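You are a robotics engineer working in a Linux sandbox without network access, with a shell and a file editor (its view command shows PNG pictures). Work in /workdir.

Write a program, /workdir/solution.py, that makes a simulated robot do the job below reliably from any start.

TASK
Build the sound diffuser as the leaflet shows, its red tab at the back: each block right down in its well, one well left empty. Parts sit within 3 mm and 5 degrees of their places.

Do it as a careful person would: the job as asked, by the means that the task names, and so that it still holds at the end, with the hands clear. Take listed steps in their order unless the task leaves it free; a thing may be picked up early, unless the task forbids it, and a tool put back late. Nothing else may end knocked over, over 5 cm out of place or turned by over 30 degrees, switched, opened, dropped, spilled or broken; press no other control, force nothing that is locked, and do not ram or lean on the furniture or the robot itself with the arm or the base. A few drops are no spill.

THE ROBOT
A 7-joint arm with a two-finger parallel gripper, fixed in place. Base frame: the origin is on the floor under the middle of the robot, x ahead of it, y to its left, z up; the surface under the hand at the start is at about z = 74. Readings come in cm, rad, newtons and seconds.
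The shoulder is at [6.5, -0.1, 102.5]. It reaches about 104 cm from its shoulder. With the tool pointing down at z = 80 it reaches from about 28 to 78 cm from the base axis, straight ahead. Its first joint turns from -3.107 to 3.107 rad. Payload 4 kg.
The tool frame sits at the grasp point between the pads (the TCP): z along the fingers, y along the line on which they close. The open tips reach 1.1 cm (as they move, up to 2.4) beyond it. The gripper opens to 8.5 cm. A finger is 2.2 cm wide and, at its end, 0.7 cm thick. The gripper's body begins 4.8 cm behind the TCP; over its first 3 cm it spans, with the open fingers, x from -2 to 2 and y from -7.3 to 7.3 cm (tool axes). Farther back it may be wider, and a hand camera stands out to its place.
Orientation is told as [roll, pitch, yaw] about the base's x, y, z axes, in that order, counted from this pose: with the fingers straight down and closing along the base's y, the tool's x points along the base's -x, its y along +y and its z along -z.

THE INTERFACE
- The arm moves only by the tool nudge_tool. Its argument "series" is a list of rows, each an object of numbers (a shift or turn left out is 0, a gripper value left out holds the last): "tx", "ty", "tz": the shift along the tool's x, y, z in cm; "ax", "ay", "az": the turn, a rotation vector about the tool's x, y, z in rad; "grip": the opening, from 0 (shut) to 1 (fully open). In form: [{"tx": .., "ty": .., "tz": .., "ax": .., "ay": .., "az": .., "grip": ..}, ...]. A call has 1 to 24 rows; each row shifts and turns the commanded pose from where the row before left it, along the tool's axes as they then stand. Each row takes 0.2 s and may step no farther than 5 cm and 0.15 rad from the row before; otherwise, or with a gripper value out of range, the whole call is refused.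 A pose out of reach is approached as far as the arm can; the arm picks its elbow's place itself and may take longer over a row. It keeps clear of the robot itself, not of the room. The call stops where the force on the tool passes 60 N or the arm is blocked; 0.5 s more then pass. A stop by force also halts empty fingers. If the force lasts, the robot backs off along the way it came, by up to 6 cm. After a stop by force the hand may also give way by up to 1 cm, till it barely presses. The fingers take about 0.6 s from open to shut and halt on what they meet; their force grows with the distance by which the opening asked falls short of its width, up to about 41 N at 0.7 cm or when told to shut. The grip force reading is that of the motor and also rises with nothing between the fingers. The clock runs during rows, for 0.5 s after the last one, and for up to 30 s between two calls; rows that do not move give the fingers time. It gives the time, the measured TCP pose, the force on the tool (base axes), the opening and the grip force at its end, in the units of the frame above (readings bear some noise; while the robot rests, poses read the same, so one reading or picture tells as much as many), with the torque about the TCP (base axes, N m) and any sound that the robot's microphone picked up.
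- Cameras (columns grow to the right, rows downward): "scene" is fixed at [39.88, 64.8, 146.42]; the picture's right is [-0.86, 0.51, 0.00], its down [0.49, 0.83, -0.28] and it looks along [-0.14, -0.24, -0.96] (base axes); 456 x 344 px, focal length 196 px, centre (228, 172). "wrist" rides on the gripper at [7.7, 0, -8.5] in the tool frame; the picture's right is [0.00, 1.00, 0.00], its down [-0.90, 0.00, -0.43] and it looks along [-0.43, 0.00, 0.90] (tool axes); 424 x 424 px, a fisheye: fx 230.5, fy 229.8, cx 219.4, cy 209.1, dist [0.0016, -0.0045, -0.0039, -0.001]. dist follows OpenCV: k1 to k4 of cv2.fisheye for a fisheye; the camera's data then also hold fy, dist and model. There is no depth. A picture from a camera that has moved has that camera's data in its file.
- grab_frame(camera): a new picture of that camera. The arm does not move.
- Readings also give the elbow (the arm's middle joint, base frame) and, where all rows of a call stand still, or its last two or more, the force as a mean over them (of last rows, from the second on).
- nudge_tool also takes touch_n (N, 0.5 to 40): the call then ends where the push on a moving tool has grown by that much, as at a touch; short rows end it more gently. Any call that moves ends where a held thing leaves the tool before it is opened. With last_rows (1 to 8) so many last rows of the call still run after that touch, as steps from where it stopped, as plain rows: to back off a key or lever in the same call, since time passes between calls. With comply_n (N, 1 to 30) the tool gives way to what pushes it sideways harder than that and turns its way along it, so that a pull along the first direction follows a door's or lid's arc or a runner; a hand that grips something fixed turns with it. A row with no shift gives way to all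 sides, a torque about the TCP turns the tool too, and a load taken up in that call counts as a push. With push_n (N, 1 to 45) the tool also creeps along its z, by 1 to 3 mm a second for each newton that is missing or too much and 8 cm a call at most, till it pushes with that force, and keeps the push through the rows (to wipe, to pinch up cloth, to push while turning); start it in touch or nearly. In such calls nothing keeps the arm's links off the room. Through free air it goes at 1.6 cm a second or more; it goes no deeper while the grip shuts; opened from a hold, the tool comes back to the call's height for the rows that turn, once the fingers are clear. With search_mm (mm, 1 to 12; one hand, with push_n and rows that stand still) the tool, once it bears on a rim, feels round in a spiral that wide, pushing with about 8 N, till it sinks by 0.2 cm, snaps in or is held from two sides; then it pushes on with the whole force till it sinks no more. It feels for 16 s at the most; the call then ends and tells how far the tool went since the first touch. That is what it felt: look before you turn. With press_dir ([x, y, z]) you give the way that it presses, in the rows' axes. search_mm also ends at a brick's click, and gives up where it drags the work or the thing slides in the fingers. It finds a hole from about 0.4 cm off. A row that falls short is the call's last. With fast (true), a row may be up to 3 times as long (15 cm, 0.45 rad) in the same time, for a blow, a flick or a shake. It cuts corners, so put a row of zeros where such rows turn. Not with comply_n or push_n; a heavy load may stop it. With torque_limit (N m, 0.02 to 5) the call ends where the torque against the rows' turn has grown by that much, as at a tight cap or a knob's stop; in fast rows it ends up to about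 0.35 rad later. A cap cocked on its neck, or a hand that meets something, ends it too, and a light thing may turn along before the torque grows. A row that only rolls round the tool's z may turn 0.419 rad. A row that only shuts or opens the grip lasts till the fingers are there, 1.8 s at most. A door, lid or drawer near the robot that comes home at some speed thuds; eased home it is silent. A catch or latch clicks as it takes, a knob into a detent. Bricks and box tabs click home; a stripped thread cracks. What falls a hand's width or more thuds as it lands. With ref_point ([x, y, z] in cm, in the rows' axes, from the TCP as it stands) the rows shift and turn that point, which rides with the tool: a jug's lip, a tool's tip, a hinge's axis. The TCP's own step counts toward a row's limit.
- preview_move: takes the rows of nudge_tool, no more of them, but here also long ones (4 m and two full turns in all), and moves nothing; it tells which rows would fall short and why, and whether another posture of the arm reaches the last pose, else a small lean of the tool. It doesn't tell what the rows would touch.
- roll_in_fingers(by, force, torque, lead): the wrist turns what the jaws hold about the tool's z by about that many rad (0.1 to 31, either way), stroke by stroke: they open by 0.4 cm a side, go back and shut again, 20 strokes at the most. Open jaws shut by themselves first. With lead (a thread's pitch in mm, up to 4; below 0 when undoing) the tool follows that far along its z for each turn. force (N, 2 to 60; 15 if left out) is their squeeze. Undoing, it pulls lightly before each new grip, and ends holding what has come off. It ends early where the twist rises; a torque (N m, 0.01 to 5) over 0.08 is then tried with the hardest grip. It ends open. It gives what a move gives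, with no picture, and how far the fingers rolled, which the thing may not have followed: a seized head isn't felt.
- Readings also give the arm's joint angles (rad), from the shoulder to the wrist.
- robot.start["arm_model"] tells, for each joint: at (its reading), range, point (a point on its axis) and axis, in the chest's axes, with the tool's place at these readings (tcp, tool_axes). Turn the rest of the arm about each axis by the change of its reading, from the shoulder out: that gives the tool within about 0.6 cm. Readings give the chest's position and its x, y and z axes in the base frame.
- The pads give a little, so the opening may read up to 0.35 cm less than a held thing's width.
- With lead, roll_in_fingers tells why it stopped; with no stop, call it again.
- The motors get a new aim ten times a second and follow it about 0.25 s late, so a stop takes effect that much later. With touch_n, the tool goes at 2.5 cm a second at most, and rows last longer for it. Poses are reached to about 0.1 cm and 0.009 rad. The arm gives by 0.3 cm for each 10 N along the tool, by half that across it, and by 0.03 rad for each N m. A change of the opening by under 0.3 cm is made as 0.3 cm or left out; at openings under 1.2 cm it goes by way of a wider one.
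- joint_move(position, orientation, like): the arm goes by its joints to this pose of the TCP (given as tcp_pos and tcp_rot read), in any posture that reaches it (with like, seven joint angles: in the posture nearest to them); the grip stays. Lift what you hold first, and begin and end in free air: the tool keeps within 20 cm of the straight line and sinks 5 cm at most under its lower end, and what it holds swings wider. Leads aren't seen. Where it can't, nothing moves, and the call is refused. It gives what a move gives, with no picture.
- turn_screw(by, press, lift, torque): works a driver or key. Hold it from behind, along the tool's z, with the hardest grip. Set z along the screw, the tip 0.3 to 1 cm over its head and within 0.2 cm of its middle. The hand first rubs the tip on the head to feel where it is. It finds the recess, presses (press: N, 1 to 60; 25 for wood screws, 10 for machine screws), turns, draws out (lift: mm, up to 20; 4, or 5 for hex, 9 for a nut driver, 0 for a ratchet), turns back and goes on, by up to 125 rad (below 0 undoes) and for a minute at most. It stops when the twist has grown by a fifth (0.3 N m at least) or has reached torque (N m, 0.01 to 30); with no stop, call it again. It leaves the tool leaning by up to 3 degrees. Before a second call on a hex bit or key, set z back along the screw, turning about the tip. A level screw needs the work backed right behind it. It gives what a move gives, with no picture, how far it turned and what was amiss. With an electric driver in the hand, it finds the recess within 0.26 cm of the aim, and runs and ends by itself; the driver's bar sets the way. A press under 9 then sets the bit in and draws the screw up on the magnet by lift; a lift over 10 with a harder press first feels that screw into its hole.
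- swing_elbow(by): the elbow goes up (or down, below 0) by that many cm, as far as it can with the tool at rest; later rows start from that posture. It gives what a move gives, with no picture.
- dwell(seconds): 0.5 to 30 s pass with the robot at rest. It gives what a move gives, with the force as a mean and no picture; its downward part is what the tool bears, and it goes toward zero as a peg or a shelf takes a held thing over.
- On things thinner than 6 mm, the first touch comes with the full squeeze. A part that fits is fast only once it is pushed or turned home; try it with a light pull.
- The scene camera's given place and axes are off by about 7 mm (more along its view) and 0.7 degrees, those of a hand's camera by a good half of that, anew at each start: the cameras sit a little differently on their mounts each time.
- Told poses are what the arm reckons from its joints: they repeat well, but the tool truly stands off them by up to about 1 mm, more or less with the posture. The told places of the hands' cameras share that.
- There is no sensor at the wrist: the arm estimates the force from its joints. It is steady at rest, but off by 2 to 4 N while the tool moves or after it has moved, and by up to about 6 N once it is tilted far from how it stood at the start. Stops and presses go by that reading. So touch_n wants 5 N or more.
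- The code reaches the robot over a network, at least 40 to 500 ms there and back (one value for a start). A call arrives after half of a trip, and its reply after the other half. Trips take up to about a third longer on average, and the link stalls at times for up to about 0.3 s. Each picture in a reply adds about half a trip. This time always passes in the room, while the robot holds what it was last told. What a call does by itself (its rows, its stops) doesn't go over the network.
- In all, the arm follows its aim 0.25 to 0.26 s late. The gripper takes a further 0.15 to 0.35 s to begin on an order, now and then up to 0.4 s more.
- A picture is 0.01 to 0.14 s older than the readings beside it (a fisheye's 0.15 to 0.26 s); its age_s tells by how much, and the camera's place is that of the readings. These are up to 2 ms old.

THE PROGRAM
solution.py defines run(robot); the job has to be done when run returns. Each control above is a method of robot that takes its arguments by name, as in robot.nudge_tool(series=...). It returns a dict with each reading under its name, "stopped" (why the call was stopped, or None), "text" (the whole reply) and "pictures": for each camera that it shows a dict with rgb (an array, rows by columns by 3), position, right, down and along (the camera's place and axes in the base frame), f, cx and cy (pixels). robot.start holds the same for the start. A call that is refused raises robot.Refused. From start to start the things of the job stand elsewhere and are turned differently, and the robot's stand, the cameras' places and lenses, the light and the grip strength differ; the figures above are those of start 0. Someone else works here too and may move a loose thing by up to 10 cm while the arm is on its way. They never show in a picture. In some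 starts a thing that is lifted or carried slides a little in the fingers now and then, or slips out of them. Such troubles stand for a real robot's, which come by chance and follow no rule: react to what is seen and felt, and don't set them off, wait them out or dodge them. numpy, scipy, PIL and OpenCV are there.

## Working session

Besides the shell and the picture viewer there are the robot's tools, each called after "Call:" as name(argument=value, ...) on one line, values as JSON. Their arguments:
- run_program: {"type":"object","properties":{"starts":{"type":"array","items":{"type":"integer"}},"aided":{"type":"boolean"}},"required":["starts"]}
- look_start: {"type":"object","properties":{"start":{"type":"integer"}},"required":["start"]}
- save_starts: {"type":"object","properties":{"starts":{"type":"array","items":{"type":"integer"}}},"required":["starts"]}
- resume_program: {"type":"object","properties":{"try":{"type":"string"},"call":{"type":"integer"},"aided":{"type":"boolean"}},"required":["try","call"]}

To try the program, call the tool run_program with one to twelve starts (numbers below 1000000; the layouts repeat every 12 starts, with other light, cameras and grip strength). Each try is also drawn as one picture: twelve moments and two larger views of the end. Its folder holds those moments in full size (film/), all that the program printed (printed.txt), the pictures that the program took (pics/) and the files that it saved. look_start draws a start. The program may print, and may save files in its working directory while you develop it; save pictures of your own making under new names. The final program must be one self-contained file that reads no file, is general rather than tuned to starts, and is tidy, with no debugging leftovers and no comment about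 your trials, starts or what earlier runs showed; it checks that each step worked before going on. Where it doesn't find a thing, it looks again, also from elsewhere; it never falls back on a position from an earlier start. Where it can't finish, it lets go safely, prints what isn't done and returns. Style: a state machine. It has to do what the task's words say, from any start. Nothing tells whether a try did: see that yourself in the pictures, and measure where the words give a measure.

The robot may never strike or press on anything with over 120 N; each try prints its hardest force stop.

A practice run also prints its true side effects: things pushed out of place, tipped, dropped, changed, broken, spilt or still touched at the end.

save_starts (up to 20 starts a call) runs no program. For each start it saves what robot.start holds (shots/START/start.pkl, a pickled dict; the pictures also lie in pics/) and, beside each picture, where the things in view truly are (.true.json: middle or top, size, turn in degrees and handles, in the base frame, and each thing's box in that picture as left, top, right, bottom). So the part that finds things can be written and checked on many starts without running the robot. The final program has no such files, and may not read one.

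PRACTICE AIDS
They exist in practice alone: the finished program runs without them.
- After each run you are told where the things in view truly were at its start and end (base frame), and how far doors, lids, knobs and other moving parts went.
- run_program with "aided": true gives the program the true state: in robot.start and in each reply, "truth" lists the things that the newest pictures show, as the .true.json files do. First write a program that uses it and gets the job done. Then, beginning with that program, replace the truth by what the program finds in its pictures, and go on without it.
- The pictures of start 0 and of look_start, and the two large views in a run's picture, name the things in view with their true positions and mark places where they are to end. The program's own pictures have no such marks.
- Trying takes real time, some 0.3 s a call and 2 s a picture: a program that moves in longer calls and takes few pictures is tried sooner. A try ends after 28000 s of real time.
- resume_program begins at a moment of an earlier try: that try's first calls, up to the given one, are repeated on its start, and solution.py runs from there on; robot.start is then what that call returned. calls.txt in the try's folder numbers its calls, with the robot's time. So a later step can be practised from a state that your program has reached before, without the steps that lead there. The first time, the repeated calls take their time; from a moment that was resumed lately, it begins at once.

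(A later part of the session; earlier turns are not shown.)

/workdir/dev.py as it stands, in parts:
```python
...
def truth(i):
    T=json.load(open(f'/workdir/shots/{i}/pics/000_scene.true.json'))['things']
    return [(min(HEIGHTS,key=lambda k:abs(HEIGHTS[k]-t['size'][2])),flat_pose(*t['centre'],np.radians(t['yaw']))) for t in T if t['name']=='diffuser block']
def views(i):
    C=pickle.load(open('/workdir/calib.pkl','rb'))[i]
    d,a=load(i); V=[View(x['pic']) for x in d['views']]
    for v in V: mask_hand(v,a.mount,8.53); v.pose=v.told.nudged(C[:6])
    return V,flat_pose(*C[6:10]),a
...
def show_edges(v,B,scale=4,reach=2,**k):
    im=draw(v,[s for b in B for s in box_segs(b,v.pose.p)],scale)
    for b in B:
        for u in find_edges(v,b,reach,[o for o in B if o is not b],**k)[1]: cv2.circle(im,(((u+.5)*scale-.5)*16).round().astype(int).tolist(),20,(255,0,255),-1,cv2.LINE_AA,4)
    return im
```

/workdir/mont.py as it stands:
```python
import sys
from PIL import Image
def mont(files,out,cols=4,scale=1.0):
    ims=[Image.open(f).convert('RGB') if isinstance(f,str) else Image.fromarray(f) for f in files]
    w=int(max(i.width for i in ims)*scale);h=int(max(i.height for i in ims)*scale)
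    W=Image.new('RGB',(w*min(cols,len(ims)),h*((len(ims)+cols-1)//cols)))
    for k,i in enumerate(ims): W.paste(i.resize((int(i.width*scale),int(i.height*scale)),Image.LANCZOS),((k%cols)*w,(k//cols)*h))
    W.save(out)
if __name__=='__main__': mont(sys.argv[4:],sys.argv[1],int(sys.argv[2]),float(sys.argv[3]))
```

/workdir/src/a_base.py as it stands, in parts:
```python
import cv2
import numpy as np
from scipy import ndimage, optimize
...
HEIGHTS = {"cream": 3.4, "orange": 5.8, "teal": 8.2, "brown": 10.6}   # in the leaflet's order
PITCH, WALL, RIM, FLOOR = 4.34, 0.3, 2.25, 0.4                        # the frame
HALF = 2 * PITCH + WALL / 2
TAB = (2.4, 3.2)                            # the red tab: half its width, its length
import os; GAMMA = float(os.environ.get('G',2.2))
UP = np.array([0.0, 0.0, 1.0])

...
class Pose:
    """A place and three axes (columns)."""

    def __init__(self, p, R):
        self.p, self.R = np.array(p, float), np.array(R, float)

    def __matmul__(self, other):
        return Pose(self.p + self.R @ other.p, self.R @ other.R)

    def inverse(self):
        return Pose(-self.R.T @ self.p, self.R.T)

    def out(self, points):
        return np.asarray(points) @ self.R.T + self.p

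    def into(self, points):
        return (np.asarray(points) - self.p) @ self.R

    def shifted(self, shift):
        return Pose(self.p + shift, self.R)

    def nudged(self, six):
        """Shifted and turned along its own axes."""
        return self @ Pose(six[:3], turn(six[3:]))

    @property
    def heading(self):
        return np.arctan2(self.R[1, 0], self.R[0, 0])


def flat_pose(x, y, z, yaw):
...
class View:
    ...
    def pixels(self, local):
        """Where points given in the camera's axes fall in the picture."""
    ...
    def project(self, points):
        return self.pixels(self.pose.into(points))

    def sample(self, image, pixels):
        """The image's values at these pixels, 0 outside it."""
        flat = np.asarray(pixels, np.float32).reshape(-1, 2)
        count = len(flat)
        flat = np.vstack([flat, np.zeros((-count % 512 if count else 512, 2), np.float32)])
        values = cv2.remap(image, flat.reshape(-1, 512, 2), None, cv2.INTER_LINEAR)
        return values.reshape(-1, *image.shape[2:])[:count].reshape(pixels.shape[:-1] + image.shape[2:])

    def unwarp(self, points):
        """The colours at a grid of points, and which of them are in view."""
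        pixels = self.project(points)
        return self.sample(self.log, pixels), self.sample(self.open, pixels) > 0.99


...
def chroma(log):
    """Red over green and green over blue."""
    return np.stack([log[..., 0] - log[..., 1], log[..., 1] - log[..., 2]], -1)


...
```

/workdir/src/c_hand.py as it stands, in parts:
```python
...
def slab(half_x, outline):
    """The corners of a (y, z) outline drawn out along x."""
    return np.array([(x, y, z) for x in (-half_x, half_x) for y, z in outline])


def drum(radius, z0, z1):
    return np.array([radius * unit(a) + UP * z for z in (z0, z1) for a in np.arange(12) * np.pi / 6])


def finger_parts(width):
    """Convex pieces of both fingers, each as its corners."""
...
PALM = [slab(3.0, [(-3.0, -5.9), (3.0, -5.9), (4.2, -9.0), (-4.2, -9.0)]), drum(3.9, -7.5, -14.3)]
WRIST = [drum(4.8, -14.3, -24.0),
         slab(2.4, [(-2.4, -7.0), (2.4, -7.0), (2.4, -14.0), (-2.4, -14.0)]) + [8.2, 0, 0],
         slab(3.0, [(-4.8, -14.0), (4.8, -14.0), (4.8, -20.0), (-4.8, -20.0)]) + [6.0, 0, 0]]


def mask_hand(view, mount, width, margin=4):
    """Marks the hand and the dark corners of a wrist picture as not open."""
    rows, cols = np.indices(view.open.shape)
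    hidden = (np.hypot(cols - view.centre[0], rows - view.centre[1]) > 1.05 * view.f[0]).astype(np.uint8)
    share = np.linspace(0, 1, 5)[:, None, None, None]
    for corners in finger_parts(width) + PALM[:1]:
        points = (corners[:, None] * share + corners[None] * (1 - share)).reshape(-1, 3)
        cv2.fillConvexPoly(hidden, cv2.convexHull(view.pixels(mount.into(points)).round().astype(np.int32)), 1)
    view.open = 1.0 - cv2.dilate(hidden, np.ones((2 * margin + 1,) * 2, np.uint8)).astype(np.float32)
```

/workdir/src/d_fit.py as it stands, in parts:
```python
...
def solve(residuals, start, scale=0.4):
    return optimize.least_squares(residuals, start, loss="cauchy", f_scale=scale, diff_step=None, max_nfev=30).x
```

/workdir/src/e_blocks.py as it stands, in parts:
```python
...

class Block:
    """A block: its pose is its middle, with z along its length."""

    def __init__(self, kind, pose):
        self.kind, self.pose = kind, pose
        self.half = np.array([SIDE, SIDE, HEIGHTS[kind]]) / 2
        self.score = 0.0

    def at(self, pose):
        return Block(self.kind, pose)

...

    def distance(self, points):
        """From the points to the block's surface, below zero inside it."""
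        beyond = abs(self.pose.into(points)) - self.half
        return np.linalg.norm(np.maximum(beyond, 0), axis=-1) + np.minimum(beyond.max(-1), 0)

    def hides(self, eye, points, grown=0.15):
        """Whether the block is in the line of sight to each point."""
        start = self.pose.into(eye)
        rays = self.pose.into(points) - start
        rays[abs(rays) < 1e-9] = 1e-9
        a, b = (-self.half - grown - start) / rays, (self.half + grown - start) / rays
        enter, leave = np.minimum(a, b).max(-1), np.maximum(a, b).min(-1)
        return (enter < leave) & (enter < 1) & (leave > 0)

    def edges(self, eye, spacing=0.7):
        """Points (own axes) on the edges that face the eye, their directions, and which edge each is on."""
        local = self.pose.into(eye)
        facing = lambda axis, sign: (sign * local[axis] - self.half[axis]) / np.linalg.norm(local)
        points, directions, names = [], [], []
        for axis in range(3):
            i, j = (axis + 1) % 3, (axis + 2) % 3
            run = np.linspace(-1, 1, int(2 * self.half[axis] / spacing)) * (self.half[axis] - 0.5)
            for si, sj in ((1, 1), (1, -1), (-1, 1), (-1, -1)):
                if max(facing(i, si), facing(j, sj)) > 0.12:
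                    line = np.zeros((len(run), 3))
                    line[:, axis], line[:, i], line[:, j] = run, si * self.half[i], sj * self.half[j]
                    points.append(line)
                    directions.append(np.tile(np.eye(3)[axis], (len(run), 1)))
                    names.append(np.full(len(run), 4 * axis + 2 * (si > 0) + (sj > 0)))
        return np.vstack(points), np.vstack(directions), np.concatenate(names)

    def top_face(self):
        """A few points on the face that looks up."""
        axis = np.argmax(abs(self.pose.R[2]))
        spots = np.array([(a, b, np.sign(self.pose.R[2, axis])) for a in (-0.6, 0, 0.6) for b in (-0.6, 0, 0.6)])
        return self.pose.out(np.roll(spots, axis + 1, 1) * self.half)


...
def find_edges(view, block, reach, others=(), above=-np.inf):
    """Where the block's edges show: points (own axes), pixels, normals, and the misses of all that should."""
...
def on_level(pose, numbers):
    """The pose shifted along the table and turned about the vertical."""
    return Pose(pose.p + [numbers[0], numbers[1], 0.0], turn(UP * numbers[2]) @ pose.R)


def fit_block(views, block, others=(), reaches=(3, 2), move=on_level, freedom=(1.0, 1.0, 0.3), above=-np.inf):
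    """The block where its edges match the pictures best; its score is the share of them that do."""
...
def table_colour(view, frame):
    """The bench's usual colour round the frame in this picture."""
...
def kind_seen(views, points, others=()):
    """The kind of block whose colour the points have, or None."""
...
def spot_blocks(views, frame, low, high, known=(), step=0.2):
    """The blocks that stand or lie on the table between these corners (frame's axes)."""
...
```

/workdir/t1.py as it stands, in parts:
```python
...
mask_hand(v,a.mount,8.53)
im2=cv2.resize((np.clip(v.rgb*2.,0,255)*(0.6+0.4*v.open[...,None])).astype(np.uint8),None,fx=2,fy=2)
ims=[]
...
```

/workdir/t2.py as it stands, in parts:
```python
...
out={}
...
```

```bash
cd /workdir; python3 t2.py >/dev/null; cat > t7.py <<'EOF'
from dev import *
np.set_printoptions(suppress=True,linewidth=200)
for i in (2,3,6,7,10):
    V,F,a=views(i)
    for v in V: v.table=table_colour(v,F)
    B=[b for b in spot_blocks(V[:10],F,(-32,-42),(22,42)) if b.score>.65]
    obs=[(v,k,find_edges(v,b,2,[o for o in B if o is not b])[:3]) for v in V[10:]+V[:10:3] for k,b in enumerate(B)]
    def res(x):
        r=[]
        for v,k,(l,uv,n) in obs:
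            b=B[k]; s=np.array([1+x[0]/3.8,1+x[0]/3.8,1+x[1]/HEIGHTS[b.kind]])
            P=on_level(b.pose,x[4+3*k:7+3*k]).out(l*s)+[0,0,x[2]]
            c=v.project(b.pose.p)
            r.append(((v.project(P)-uv)*n).sum(1)+x[3]*np.sign(((uv-c)*n).sum(1)))
        return np.concatenate(r)
    x=solve(res,np.zeros(4+3*len(B)))
    print(i,'dside,dheight,dz,pxbias',x[:4].round(3),np.median(abs(res(x))).round(3),np.median(abs(res(x*0))).round(3))
    if i==2: Image.fromarray(show_edges(V[14],B)[100:1150,0:1696]).save('v/a.png')
EOF
python3 t7.py
```

```text
2 dside,dheight,dz,pxbias [-0.098 -0.11  -0.103  0.101] 0.267 0.415
3 dside,dheight,dz,pxbias [-0.119 -0.144 -0.046  0.152] 0.246 0.398
6 dside,dheight,dz,pxbias [-0.093 -0.062 -0.122  0.068] 0.237 0.401
7 dside,dheight,dz,pxbias [-0.112 -0.154 -0.055  0.153] 0.24 0.365
10 dside,dheight,dz,pxbias [-0.08  -0.131 -0.095  0.089] 0.234 0.361
```

View /workdir/v/a.png

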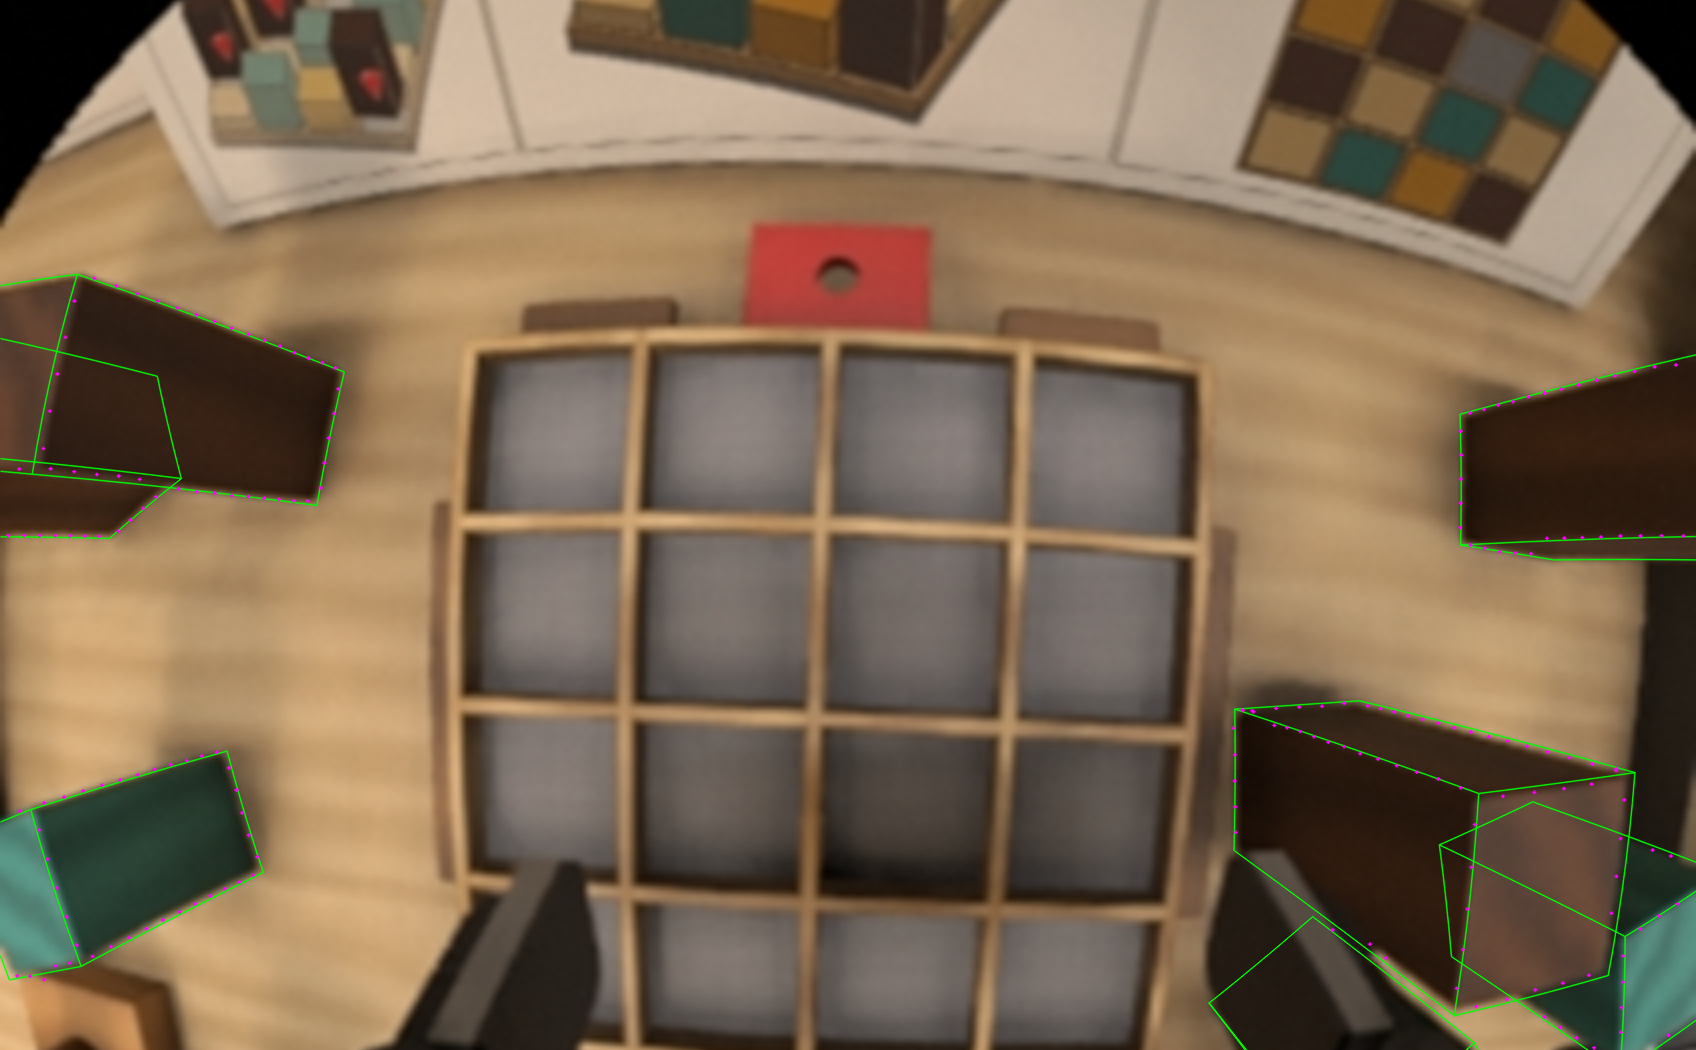

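```bash
cd /workdir
cat > src/f_depth.py <<'EOF'


# ---------------------------------------------------------------- what else stands on the bench
def relief(views, frame, focal=140.0, half=180):
    """Points (frame's axes) of whatever rises from the bench, by matching pictures taken side by side."""
    reach = np.arange(-half, half + 1) / focal
    rays = np.dstack([*np.meshgrid(reach, reach), -np.ones((len(reach),) * 2)])
    eyes = [frame.into(view.pose.p) for view in views]
    images, masks, textures = [], [], []
    for view, eye in zip(views, eyes):
        colours, seen = view.unwarp(frame.out(eye + rays))
        colours = cv2.GaussianBlur(np.exp(colours / 2), (0, 0), 0.7)
        detail = colours - cv2.GaussianBlur(colours, (0, 0), 3)
        power = np.sqrt(cv2.GaussianBlur((detail ** 2).mean(2), (0, 0), 2))
        images.append(detail / (power + 0.12)[..., None])
        masks.append(cv2.erode(seen.astype(np.float32), np.ones((5, 5), np.uint8)))
        textures.append(power)
    depth_maps = []
    for k, eye in enumerate(eyes):
        depths = 1 / np.linspace(1 / (eye[2] + 2.5), 1 / 12.0, 110)
        near = [j for j, other in enumerate(eyes) if 3 < np.linalg.norm(other - eye) < 17]
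        costs = np.empty((len(depths), *rays.shape[:2]), np.float32)
        for level, depth in enumerate(depths):
            total, count = 0.6 * 0.5, 0.5
            for j in near:
                far = depth + eyes[j][2] - eye[2]
                shift = (eye - eyes[j])[:2] * focal / far + half * (1 - depth / far)
                warp = lambda image: cv2.warpAffine(image, np.c_[np.eye(2) * depth / far, shift], rays.shape[:2],
                                                    flags=cv2.INTER_LINEAR | cv2.WARP_INVERSE_MAP)
                gap = cv2.transform(cv2.absdiff(images[k], warp(images[j])), np.full((1, 3), 1 / 3))
                seen = warp(masks[j])
                total, count = total + np.minimum(cv2.blur(gap, (5, 5)), 0.6) * seen, count + seen
            costs[level] = total / count
        best, least = costs.argmin(0), costs.min(0)
        costs[abs(np.arange(len(depths))[:, None, None] - best) < 4] = np.inf
        sure = (masks[k] > 0) & (textures[k] > 0.06) & (least < 0.85 * costs.min(0)) & (least < 0.42)
        depth_maps.append(np.where(sure, depths[best], np.nan))
    cloud = []
    for k, eye in enumerate(eyes):
        points = (eye + rays * depth_maps[k][..., None]).reshape(-1, 3)
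        points = points[points[:, 2] > 1.2]
        agree, deny = np.zeros(len(points)), np.zeros(len(points))
        for j, other in enumerate(eyes):
            if j != k:
                depth = other[2] - points[:, 2]
                col, row = np.round((points - other)[:, :2].T * focal / depth + half).astype(int)
                inside = (np.minimum(col, row) >= 0) & (np.maximum(col, row) <= 2 * half)
                gap = np.where(inside, depth_maps[j][row * inside, col * inside] - depth, np.nan)
                agree += abs(gap) < 0.9
                deny += gap > 2.0
        cloud.append(points[(agree >= 2) & (agree > deny) | (agree == 1) & (deny == 0)])
    return np.vstack(cloud)
EOF
cat > t8.py <<'EOF'
from dev import *
ims=[]
for i in map(int,sys.argv[1:]):
    V,F,a=views(i); t0=time.time()
    P=relief(V[:10],F); print(i,len(P),round(time.time()-t0,1))
    H=np.zeros((160,220),np.float32); N=H*0
    r=((40-P[:,0])*2).astype(int); c=((55-P[:,1])*2).astype(int); m=(r>=0)&(r<160)&(c>=0)&(c<220)
    np.maximum.at(H,(r[m],c[m]),P[m,2])
    im=cv2.applyColorMap(np.clip(H*8,0,255).astype(np.uint8),cv2.COLORMAP_TURBO)[...,::-1].copy(); im[H==0]=255
    ims.append(cv2.resize(im,None,fx=4,fy=4,interpolation=cv2.INTER_NEAREST))
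    pickle.dump(P,open(f'v/cloud{i}.pkl','wb'))
mont(ims,'v/a.png',2)
EOF
python3 t8.py 1 6 9 11
```

```text
1 317896 8.3
6 341782 7.6
9 344047 7.9
11 344075 8.2
```

View /workdir/v/a.png

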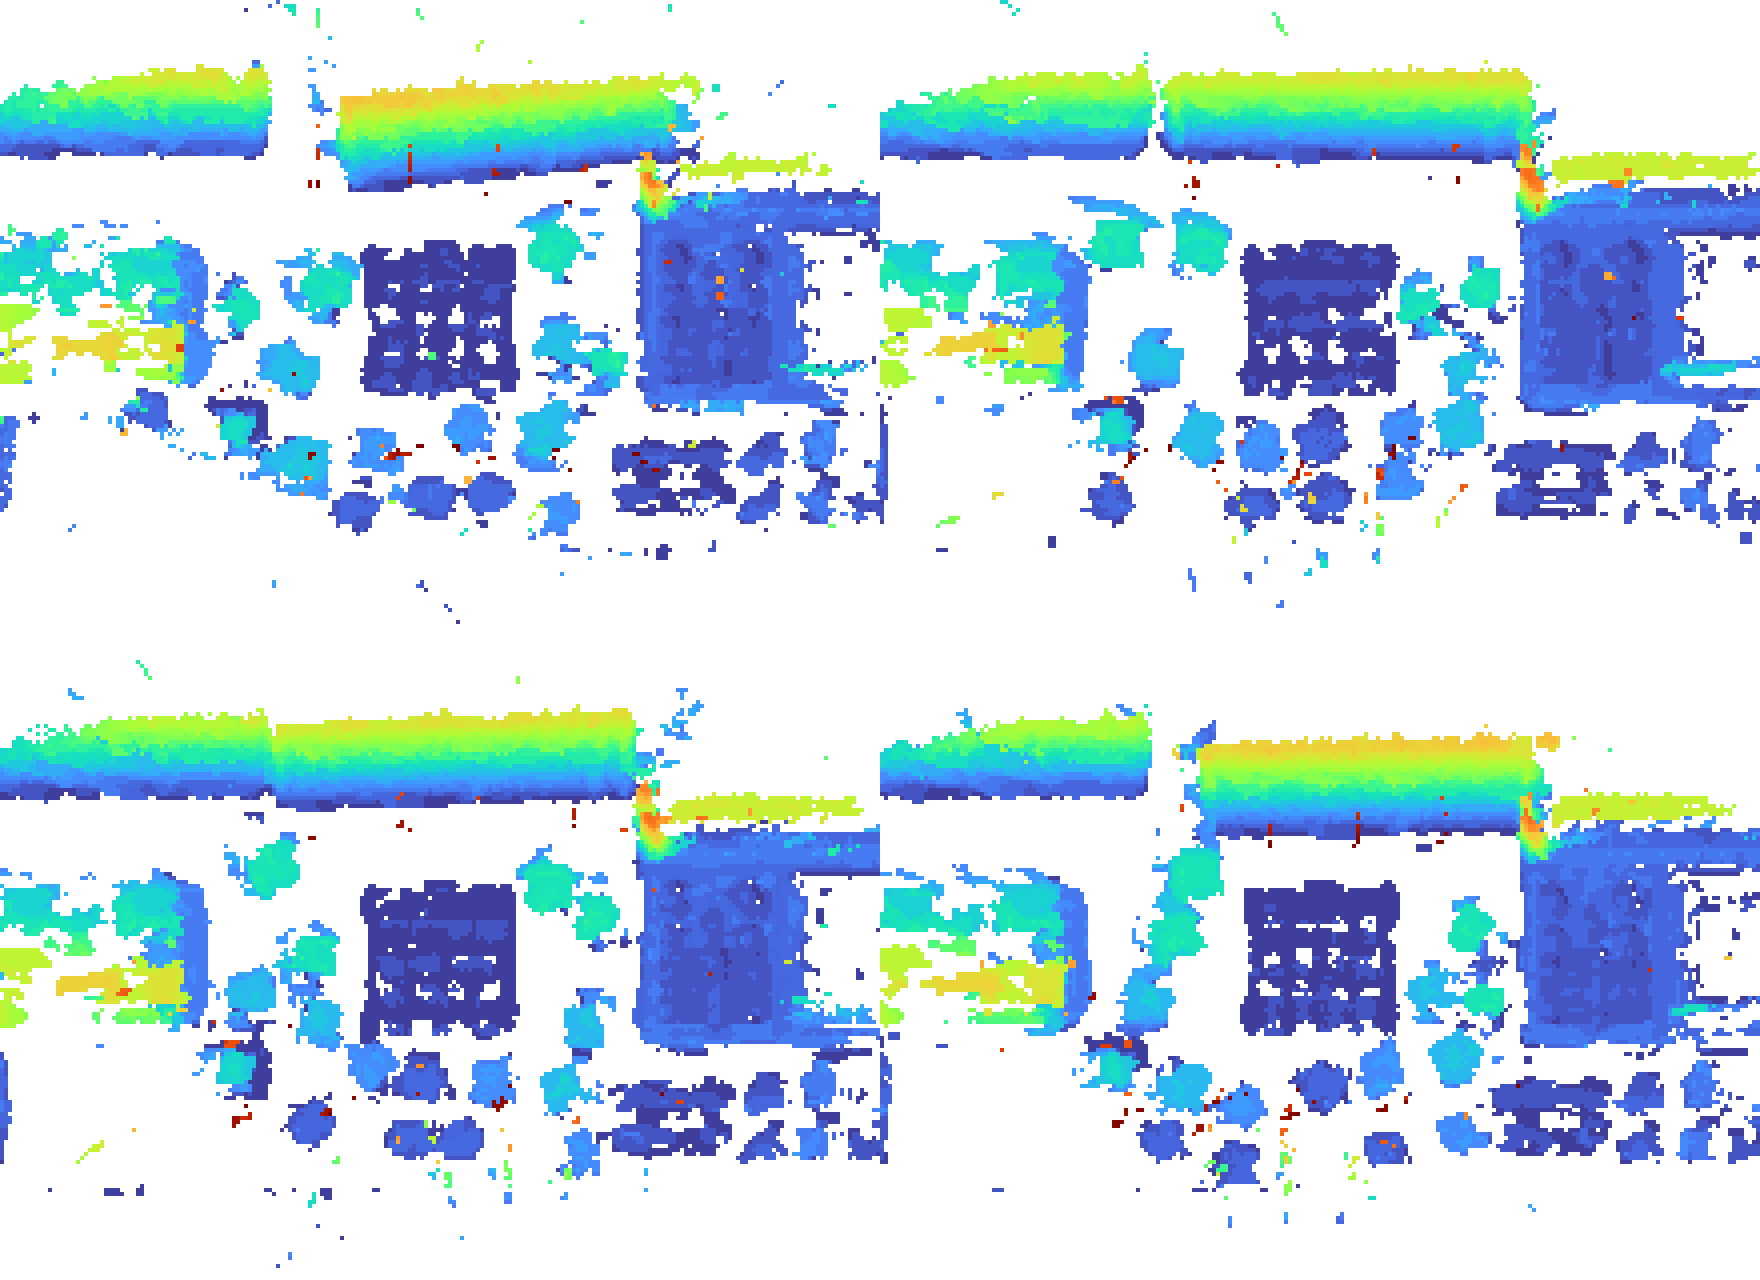

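```bash
cd /workdir
python3 - <<'EOF'
s=open('src/a_base.py').read()
s=s.replace("import os; GAMMA = float(os.environ.get('G',2.2))\n","GAMMA = 2.2\n")
open('src/a_base.py','w').write(s)

s=open('src/c_hand.py').read()
s=s[:s.index("def mask_hand")].replace("""WRIST = [drum(4.8, -14.3, -24.0),
         slab(2.4, [(-2.4, -7.0), (2.4, -7.0), (2.4, -14.0), (-2.4, -14.0)]) + [8.2, 0, 0],
""","""WRIST = [drum(4.8, -14.3, -24.0),
         slab(2.0, [(-2.2, -7.5), (2.2, -7.5), (2.2, -14.0), (-2.2, -14.0)]) + [8.0, 0, 0],
         slab(1.5, [(-2.4, -9.0), (2.4, -9.0), (2.4, -14.0), (-2.4, -14.0)]) + [-5.0, 0, 0],
""")+'''def skin(corners, spacing):
    """Points all over the surface of a piece whose corners are two like rings."""
    rings, points = corners.reshape(2, -1, 3), []
    count = lambda a, b: int(np.linalg.norm(a - b) / spacing) + 2
    for k in range(rings.shape[1]):
        a, b = rings[:, k - 1], rings[:, k]
        rims = np.linspace(a, b, count(a[0], b[0]), axis=1)
        points.append(np.linspace(*rims, count(*a)).reshape(-1, 3))
        points += [np.linspace(rim, rim * 0 + ring.mean(0), count(rim[0], ring.mean(0))).reshape(-1, 3)
                   for rim, ring in zip(rims, rings)]
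    points = np.vstack(points)
    return np.vstack([corners, points[np.unique(np.round(points / spacing * 1.5), axis=0, return_index=True)[1]]])


@lru_cache(None)
def hand_points(width):
    """Points on the hand, and for each the extra room that its less well known shape asks for."""
    groups = [(skin(part, 0.6 if k % 4 < 2 else 1.0), 0.0 if k % 4 == 0 else 0.15)
              for k, part in enumerate(finger_parts(width))]
    groups += [(skin(part, 1.6), 0.6) for part in PALM + WRIST]
    return np.vstack([p for p, _ in groups]), np.concatenate([np.full(len(p), extra) for p, extra in groups])


def paint(mask, view, pose, corners):
    """Fills in where a convex piece shows, given its corners in the axes that the camera has this pose in."""
    share = np.linspace(0, 1, 5)[:, None, None, None]
    points = (corners[:, None] * share + corners[None] * (1 - share)).reshape(-1, 3)
    cv2.fillConvexPoly(mask, cv2.convexHull(view.pixels(pose.into(points)).round().astype(np.int32)), 1)


def grown(mask, margin):
    return cv2.dilate(mask, np.ones((2 * margin + 1,) * 2, np.uint8)).astype(np.float32)


def mask_hand(view, mount, width, margin=3):
    """Marks the hand and the dark corners of a wrist picture as not open."""
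    rows, cols = np.indices(view.open.shape)
    hidden = (np.hypot(cols - view.centre[0], rows - view.centre[1]) > 1.05 * view.f[0]).astype(np.uint8)
    for corners in finger_parts(width) + PALM[:1]:
        paint(hidden, view, mount, corners)
    view.open = 1.0 - grown(hidden, margin)
'''
open('src/c_hand.py','w').write(s)

s=open('src/a_base.py').read()
s=s.replace("import cv2\n","from functools import lru_cache\n\nimport cv2\n",1)
open('src/a_base.py','w').write(s)

s=open('src/e_blocks.py').read()
s=s.replace("""    def distance(self""","""    @property
    def corners(self):
        return self.pose.out(slab(1, [(1, 1), (1, -1), (-1, -1), (-1, 1)]) * self.half)

    def distance(self""")
s=s.replace("line[:, axis], line[:, i], line[:, j] = run, si * self.half[i], sj * self.half[j]","line[:, axis], line[:, i], line[:, j] = run, si * (self.half[i] - BEVEL), sj * (self.half[j] - BEVEL)")
s=s.replace("\n\nclass Block:","BEVEL = 0.04                                # edges show this much inside the block's measures\n\n\nclass Block:",1)
s=s.replace("points, grown=0.15","points, margin=0.15").replace("- grown -","- margin -").replace("+ grown -","+ margin -")
open('src/e_blocks.py','w').write(s)

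s=open('src/f_depth.py').read()
s=s.replace("def relief(views, frame, focal","def relief(views, frame, blocks, focal").replace("of whatever rises from the bench,","of whatever else rises from the bench,")
s=s.replace("""        textures.append(power)
""","""        known = np.zeros(view.open.shape, np.uint8)
        for corners in [frame.out(FRAME_CORNERS)] + [block.corners for block in blocks]:
            paint(known, view, view.pose, corners)
        textures.append(power * (view.sample(grown(known, 7), view.project(frame.out(eye + rays))) < 0.5))
""")
s=s.replace("""        cloud.append(points[(agree >= 2) & (agree > deny) | (agree == 1) & (deny == 0)])
    return np.vstack(cloud)
""","""        cloud.append(points[(agree >= 2) & (agree > deny) | (agree == 1) & (deny == 0)])
    return solid_part(np.vstack(cloud))


def solid_part(points):
    \"\"\"The points less the specks that hang in the air.\"\"\"
    points = points[abs(points).max(1) < 70]
    cells = tuple((points + [70, 70, 0]).astype(int).T)
    counts = np.zeros((141, 141, 71), np.int32)
    np.add.at(counts, cells, 1)
    labels, number = ndimage.label(counts >= 3, np.ones((3, 3, 3)))
    sizes = np.bincount(labels.ravel())
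    keep = (sizes >= 14) & (ndimage.sum(counts, labels, np.arange(number + 1)) >= 250)
    keep[0] = False
    return points[keep[labels[cells]]]
""")
s=s.replace("def relief(","FRAME_CORNERS = slab(HALF, [(HALF, 0), (HALF, RIM), (-HALF, RIM), (-HALF, 0)])\n\n\ndef relief(")
open('src/f_depth.py','w').write(s)
s=open('t8.py').read()
s=s.replace("    P=relief(V[:10],F)","    for v in V: v.table=table_colour(v,F)\n    B=[b for b in spot_blocks(V[:10],F,(-32,-42),(22,42)) if b.score>.65]; print(len(B),min(b.score for b in B),end=' ')\n    P=relief(V[:10],F,B)").replace("pickle.dump(P,","pickle.dump((P,[(b.kind,b.pose.p,b.pose.R) for b in B]),").replace("fx=4,fy=4","fx=2,fy=2").replace("'v/a.png',2","'v/a.png',4")
open('t8.py','w').write(s)
EOF
python3 t8.py 0 1 2 3 4 5 6 7 8 9 10 11
```

```text
15 0.7835705229432072 0 296280 10.3
15 0.7098053734423198 1 264235 10.1
15 0.7534295835893097 2 291091 10.6
15 0.7674213468430233 3 259507 10.5
14 0.7831627590339283 4 285687 10.1
15 0.7688523010142863 5 281453 11.0
15 0.7657623187953849 6 283959 10.2
15 0.764962318480906 7 285793 10.0
15 0.7709240764774 8 286586 10.7
15 0.7653849837762403 9 284764 9.9
15 0.7417813491086046 10 291028 10.8
15 0.7443278772561635 11 285476 11.3
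```

View /workdir/v/a.png

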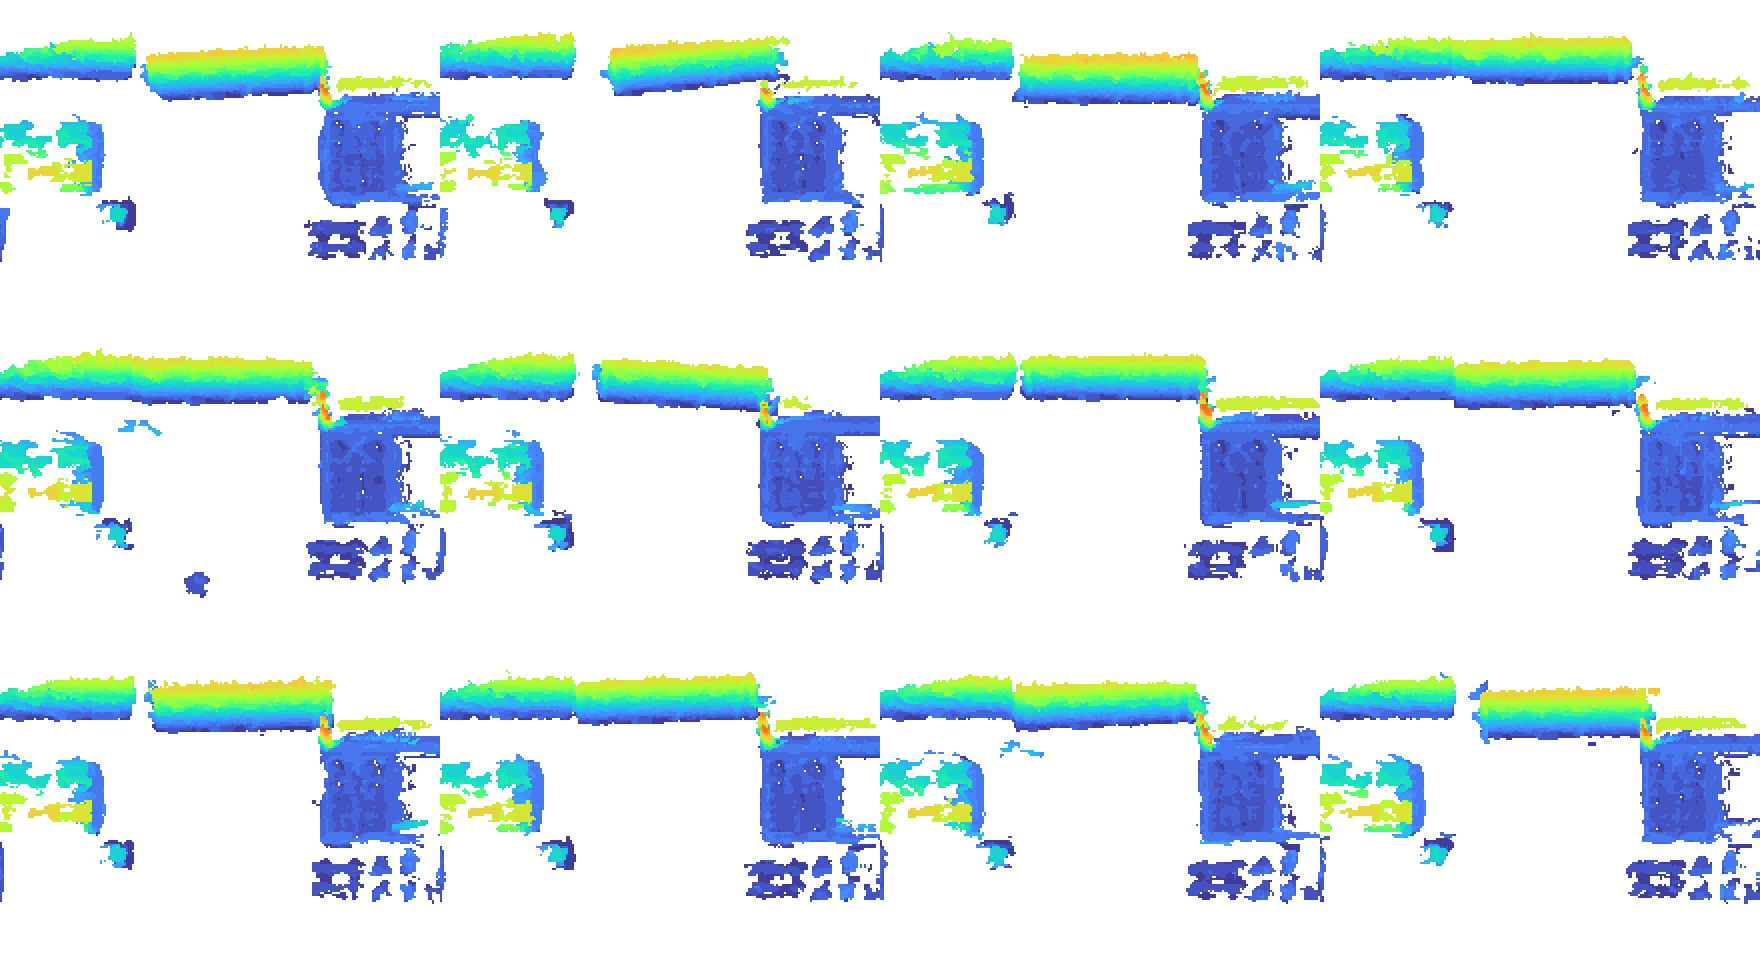

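```bash
cd /workdir; python3 - <<'EOF'
s=open('src/f_depth.py').read()
s=s.replace("    return solid_part(np.vstack(cloud))\n","""    cloud = np.vstack(cloud)
    bare, looks = 0, 0
    for view in views:
        colours, seen = view.unwarp(frame.out(cloud))
        bare, looks = bare + (seen & is_bench(colours - view.table)), looks + seen
    return solid_part(cloud[bare < 0.5 * looks])


def is_bench(colours):
    \"\"\"Whether colours, taken against the bench's, are the bench's own.\"\"\"
    return (abs(chroma(colours)).max(-1) < 0.06) & (abs(colours[..., 1]) < 0.3)
""")
open('src/f_depth.py','w').write(s)
EOF
cat > t6.py <<'EOF'
from dev import *
V,F,a=views(4)
for v in V: v.table=table_colour(v,F)
B=spot_blocks(V[:10],F,(-32,-42),(22,42))
print([(b.kind,bool(b.upright),round(b.score,2),b.pose.p.round(1).tolist()) for b in B if b.kind=='cream'])
for k,p in truth(4):
    if k=='cream': print(p.p,fit_block(V[:10],Block(k,p)).score,kind_seen(V[:10],Block(k,p).top_face()))
ims=[show_edges(V[k],[b for b in B if b.kind=='cream'],3)[450:900,300:1000] for k in (1,2,3,7)]
mont(ims,'v/b.png',2)
EOF
python3 t6.py; python3 t8.py 4 9 1 5
```

```text
[('cream', True, np.float64(0.0), [21.9, 39.3, 75.8]), ('cream', True, np.float64(0.86), [33.7, 41.4, 75.8]), ('cream', True, np.float64(0.85), [30.5, 32.6, 75.8]), ('cream', True, np.float64(0.84), [17.9, 49.0, 75.8])]
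[33.8 41.4 75.7] 0.8715385948599693 cream
[30.5 32.5 75.7] 0.8475875594187116 cream
[22.  39.2 75.7] 0.8726304949851653 cream
[18.  49.  75.7] 0.8443753288874436 cream
14 0.7831627590339283 4 273461 11.7
15 0.7653849837762403 9 275722 12.1
15 0.7098053734423198 1 256853 10.9
15 0.7688523010142863 5 270988 12.3
```

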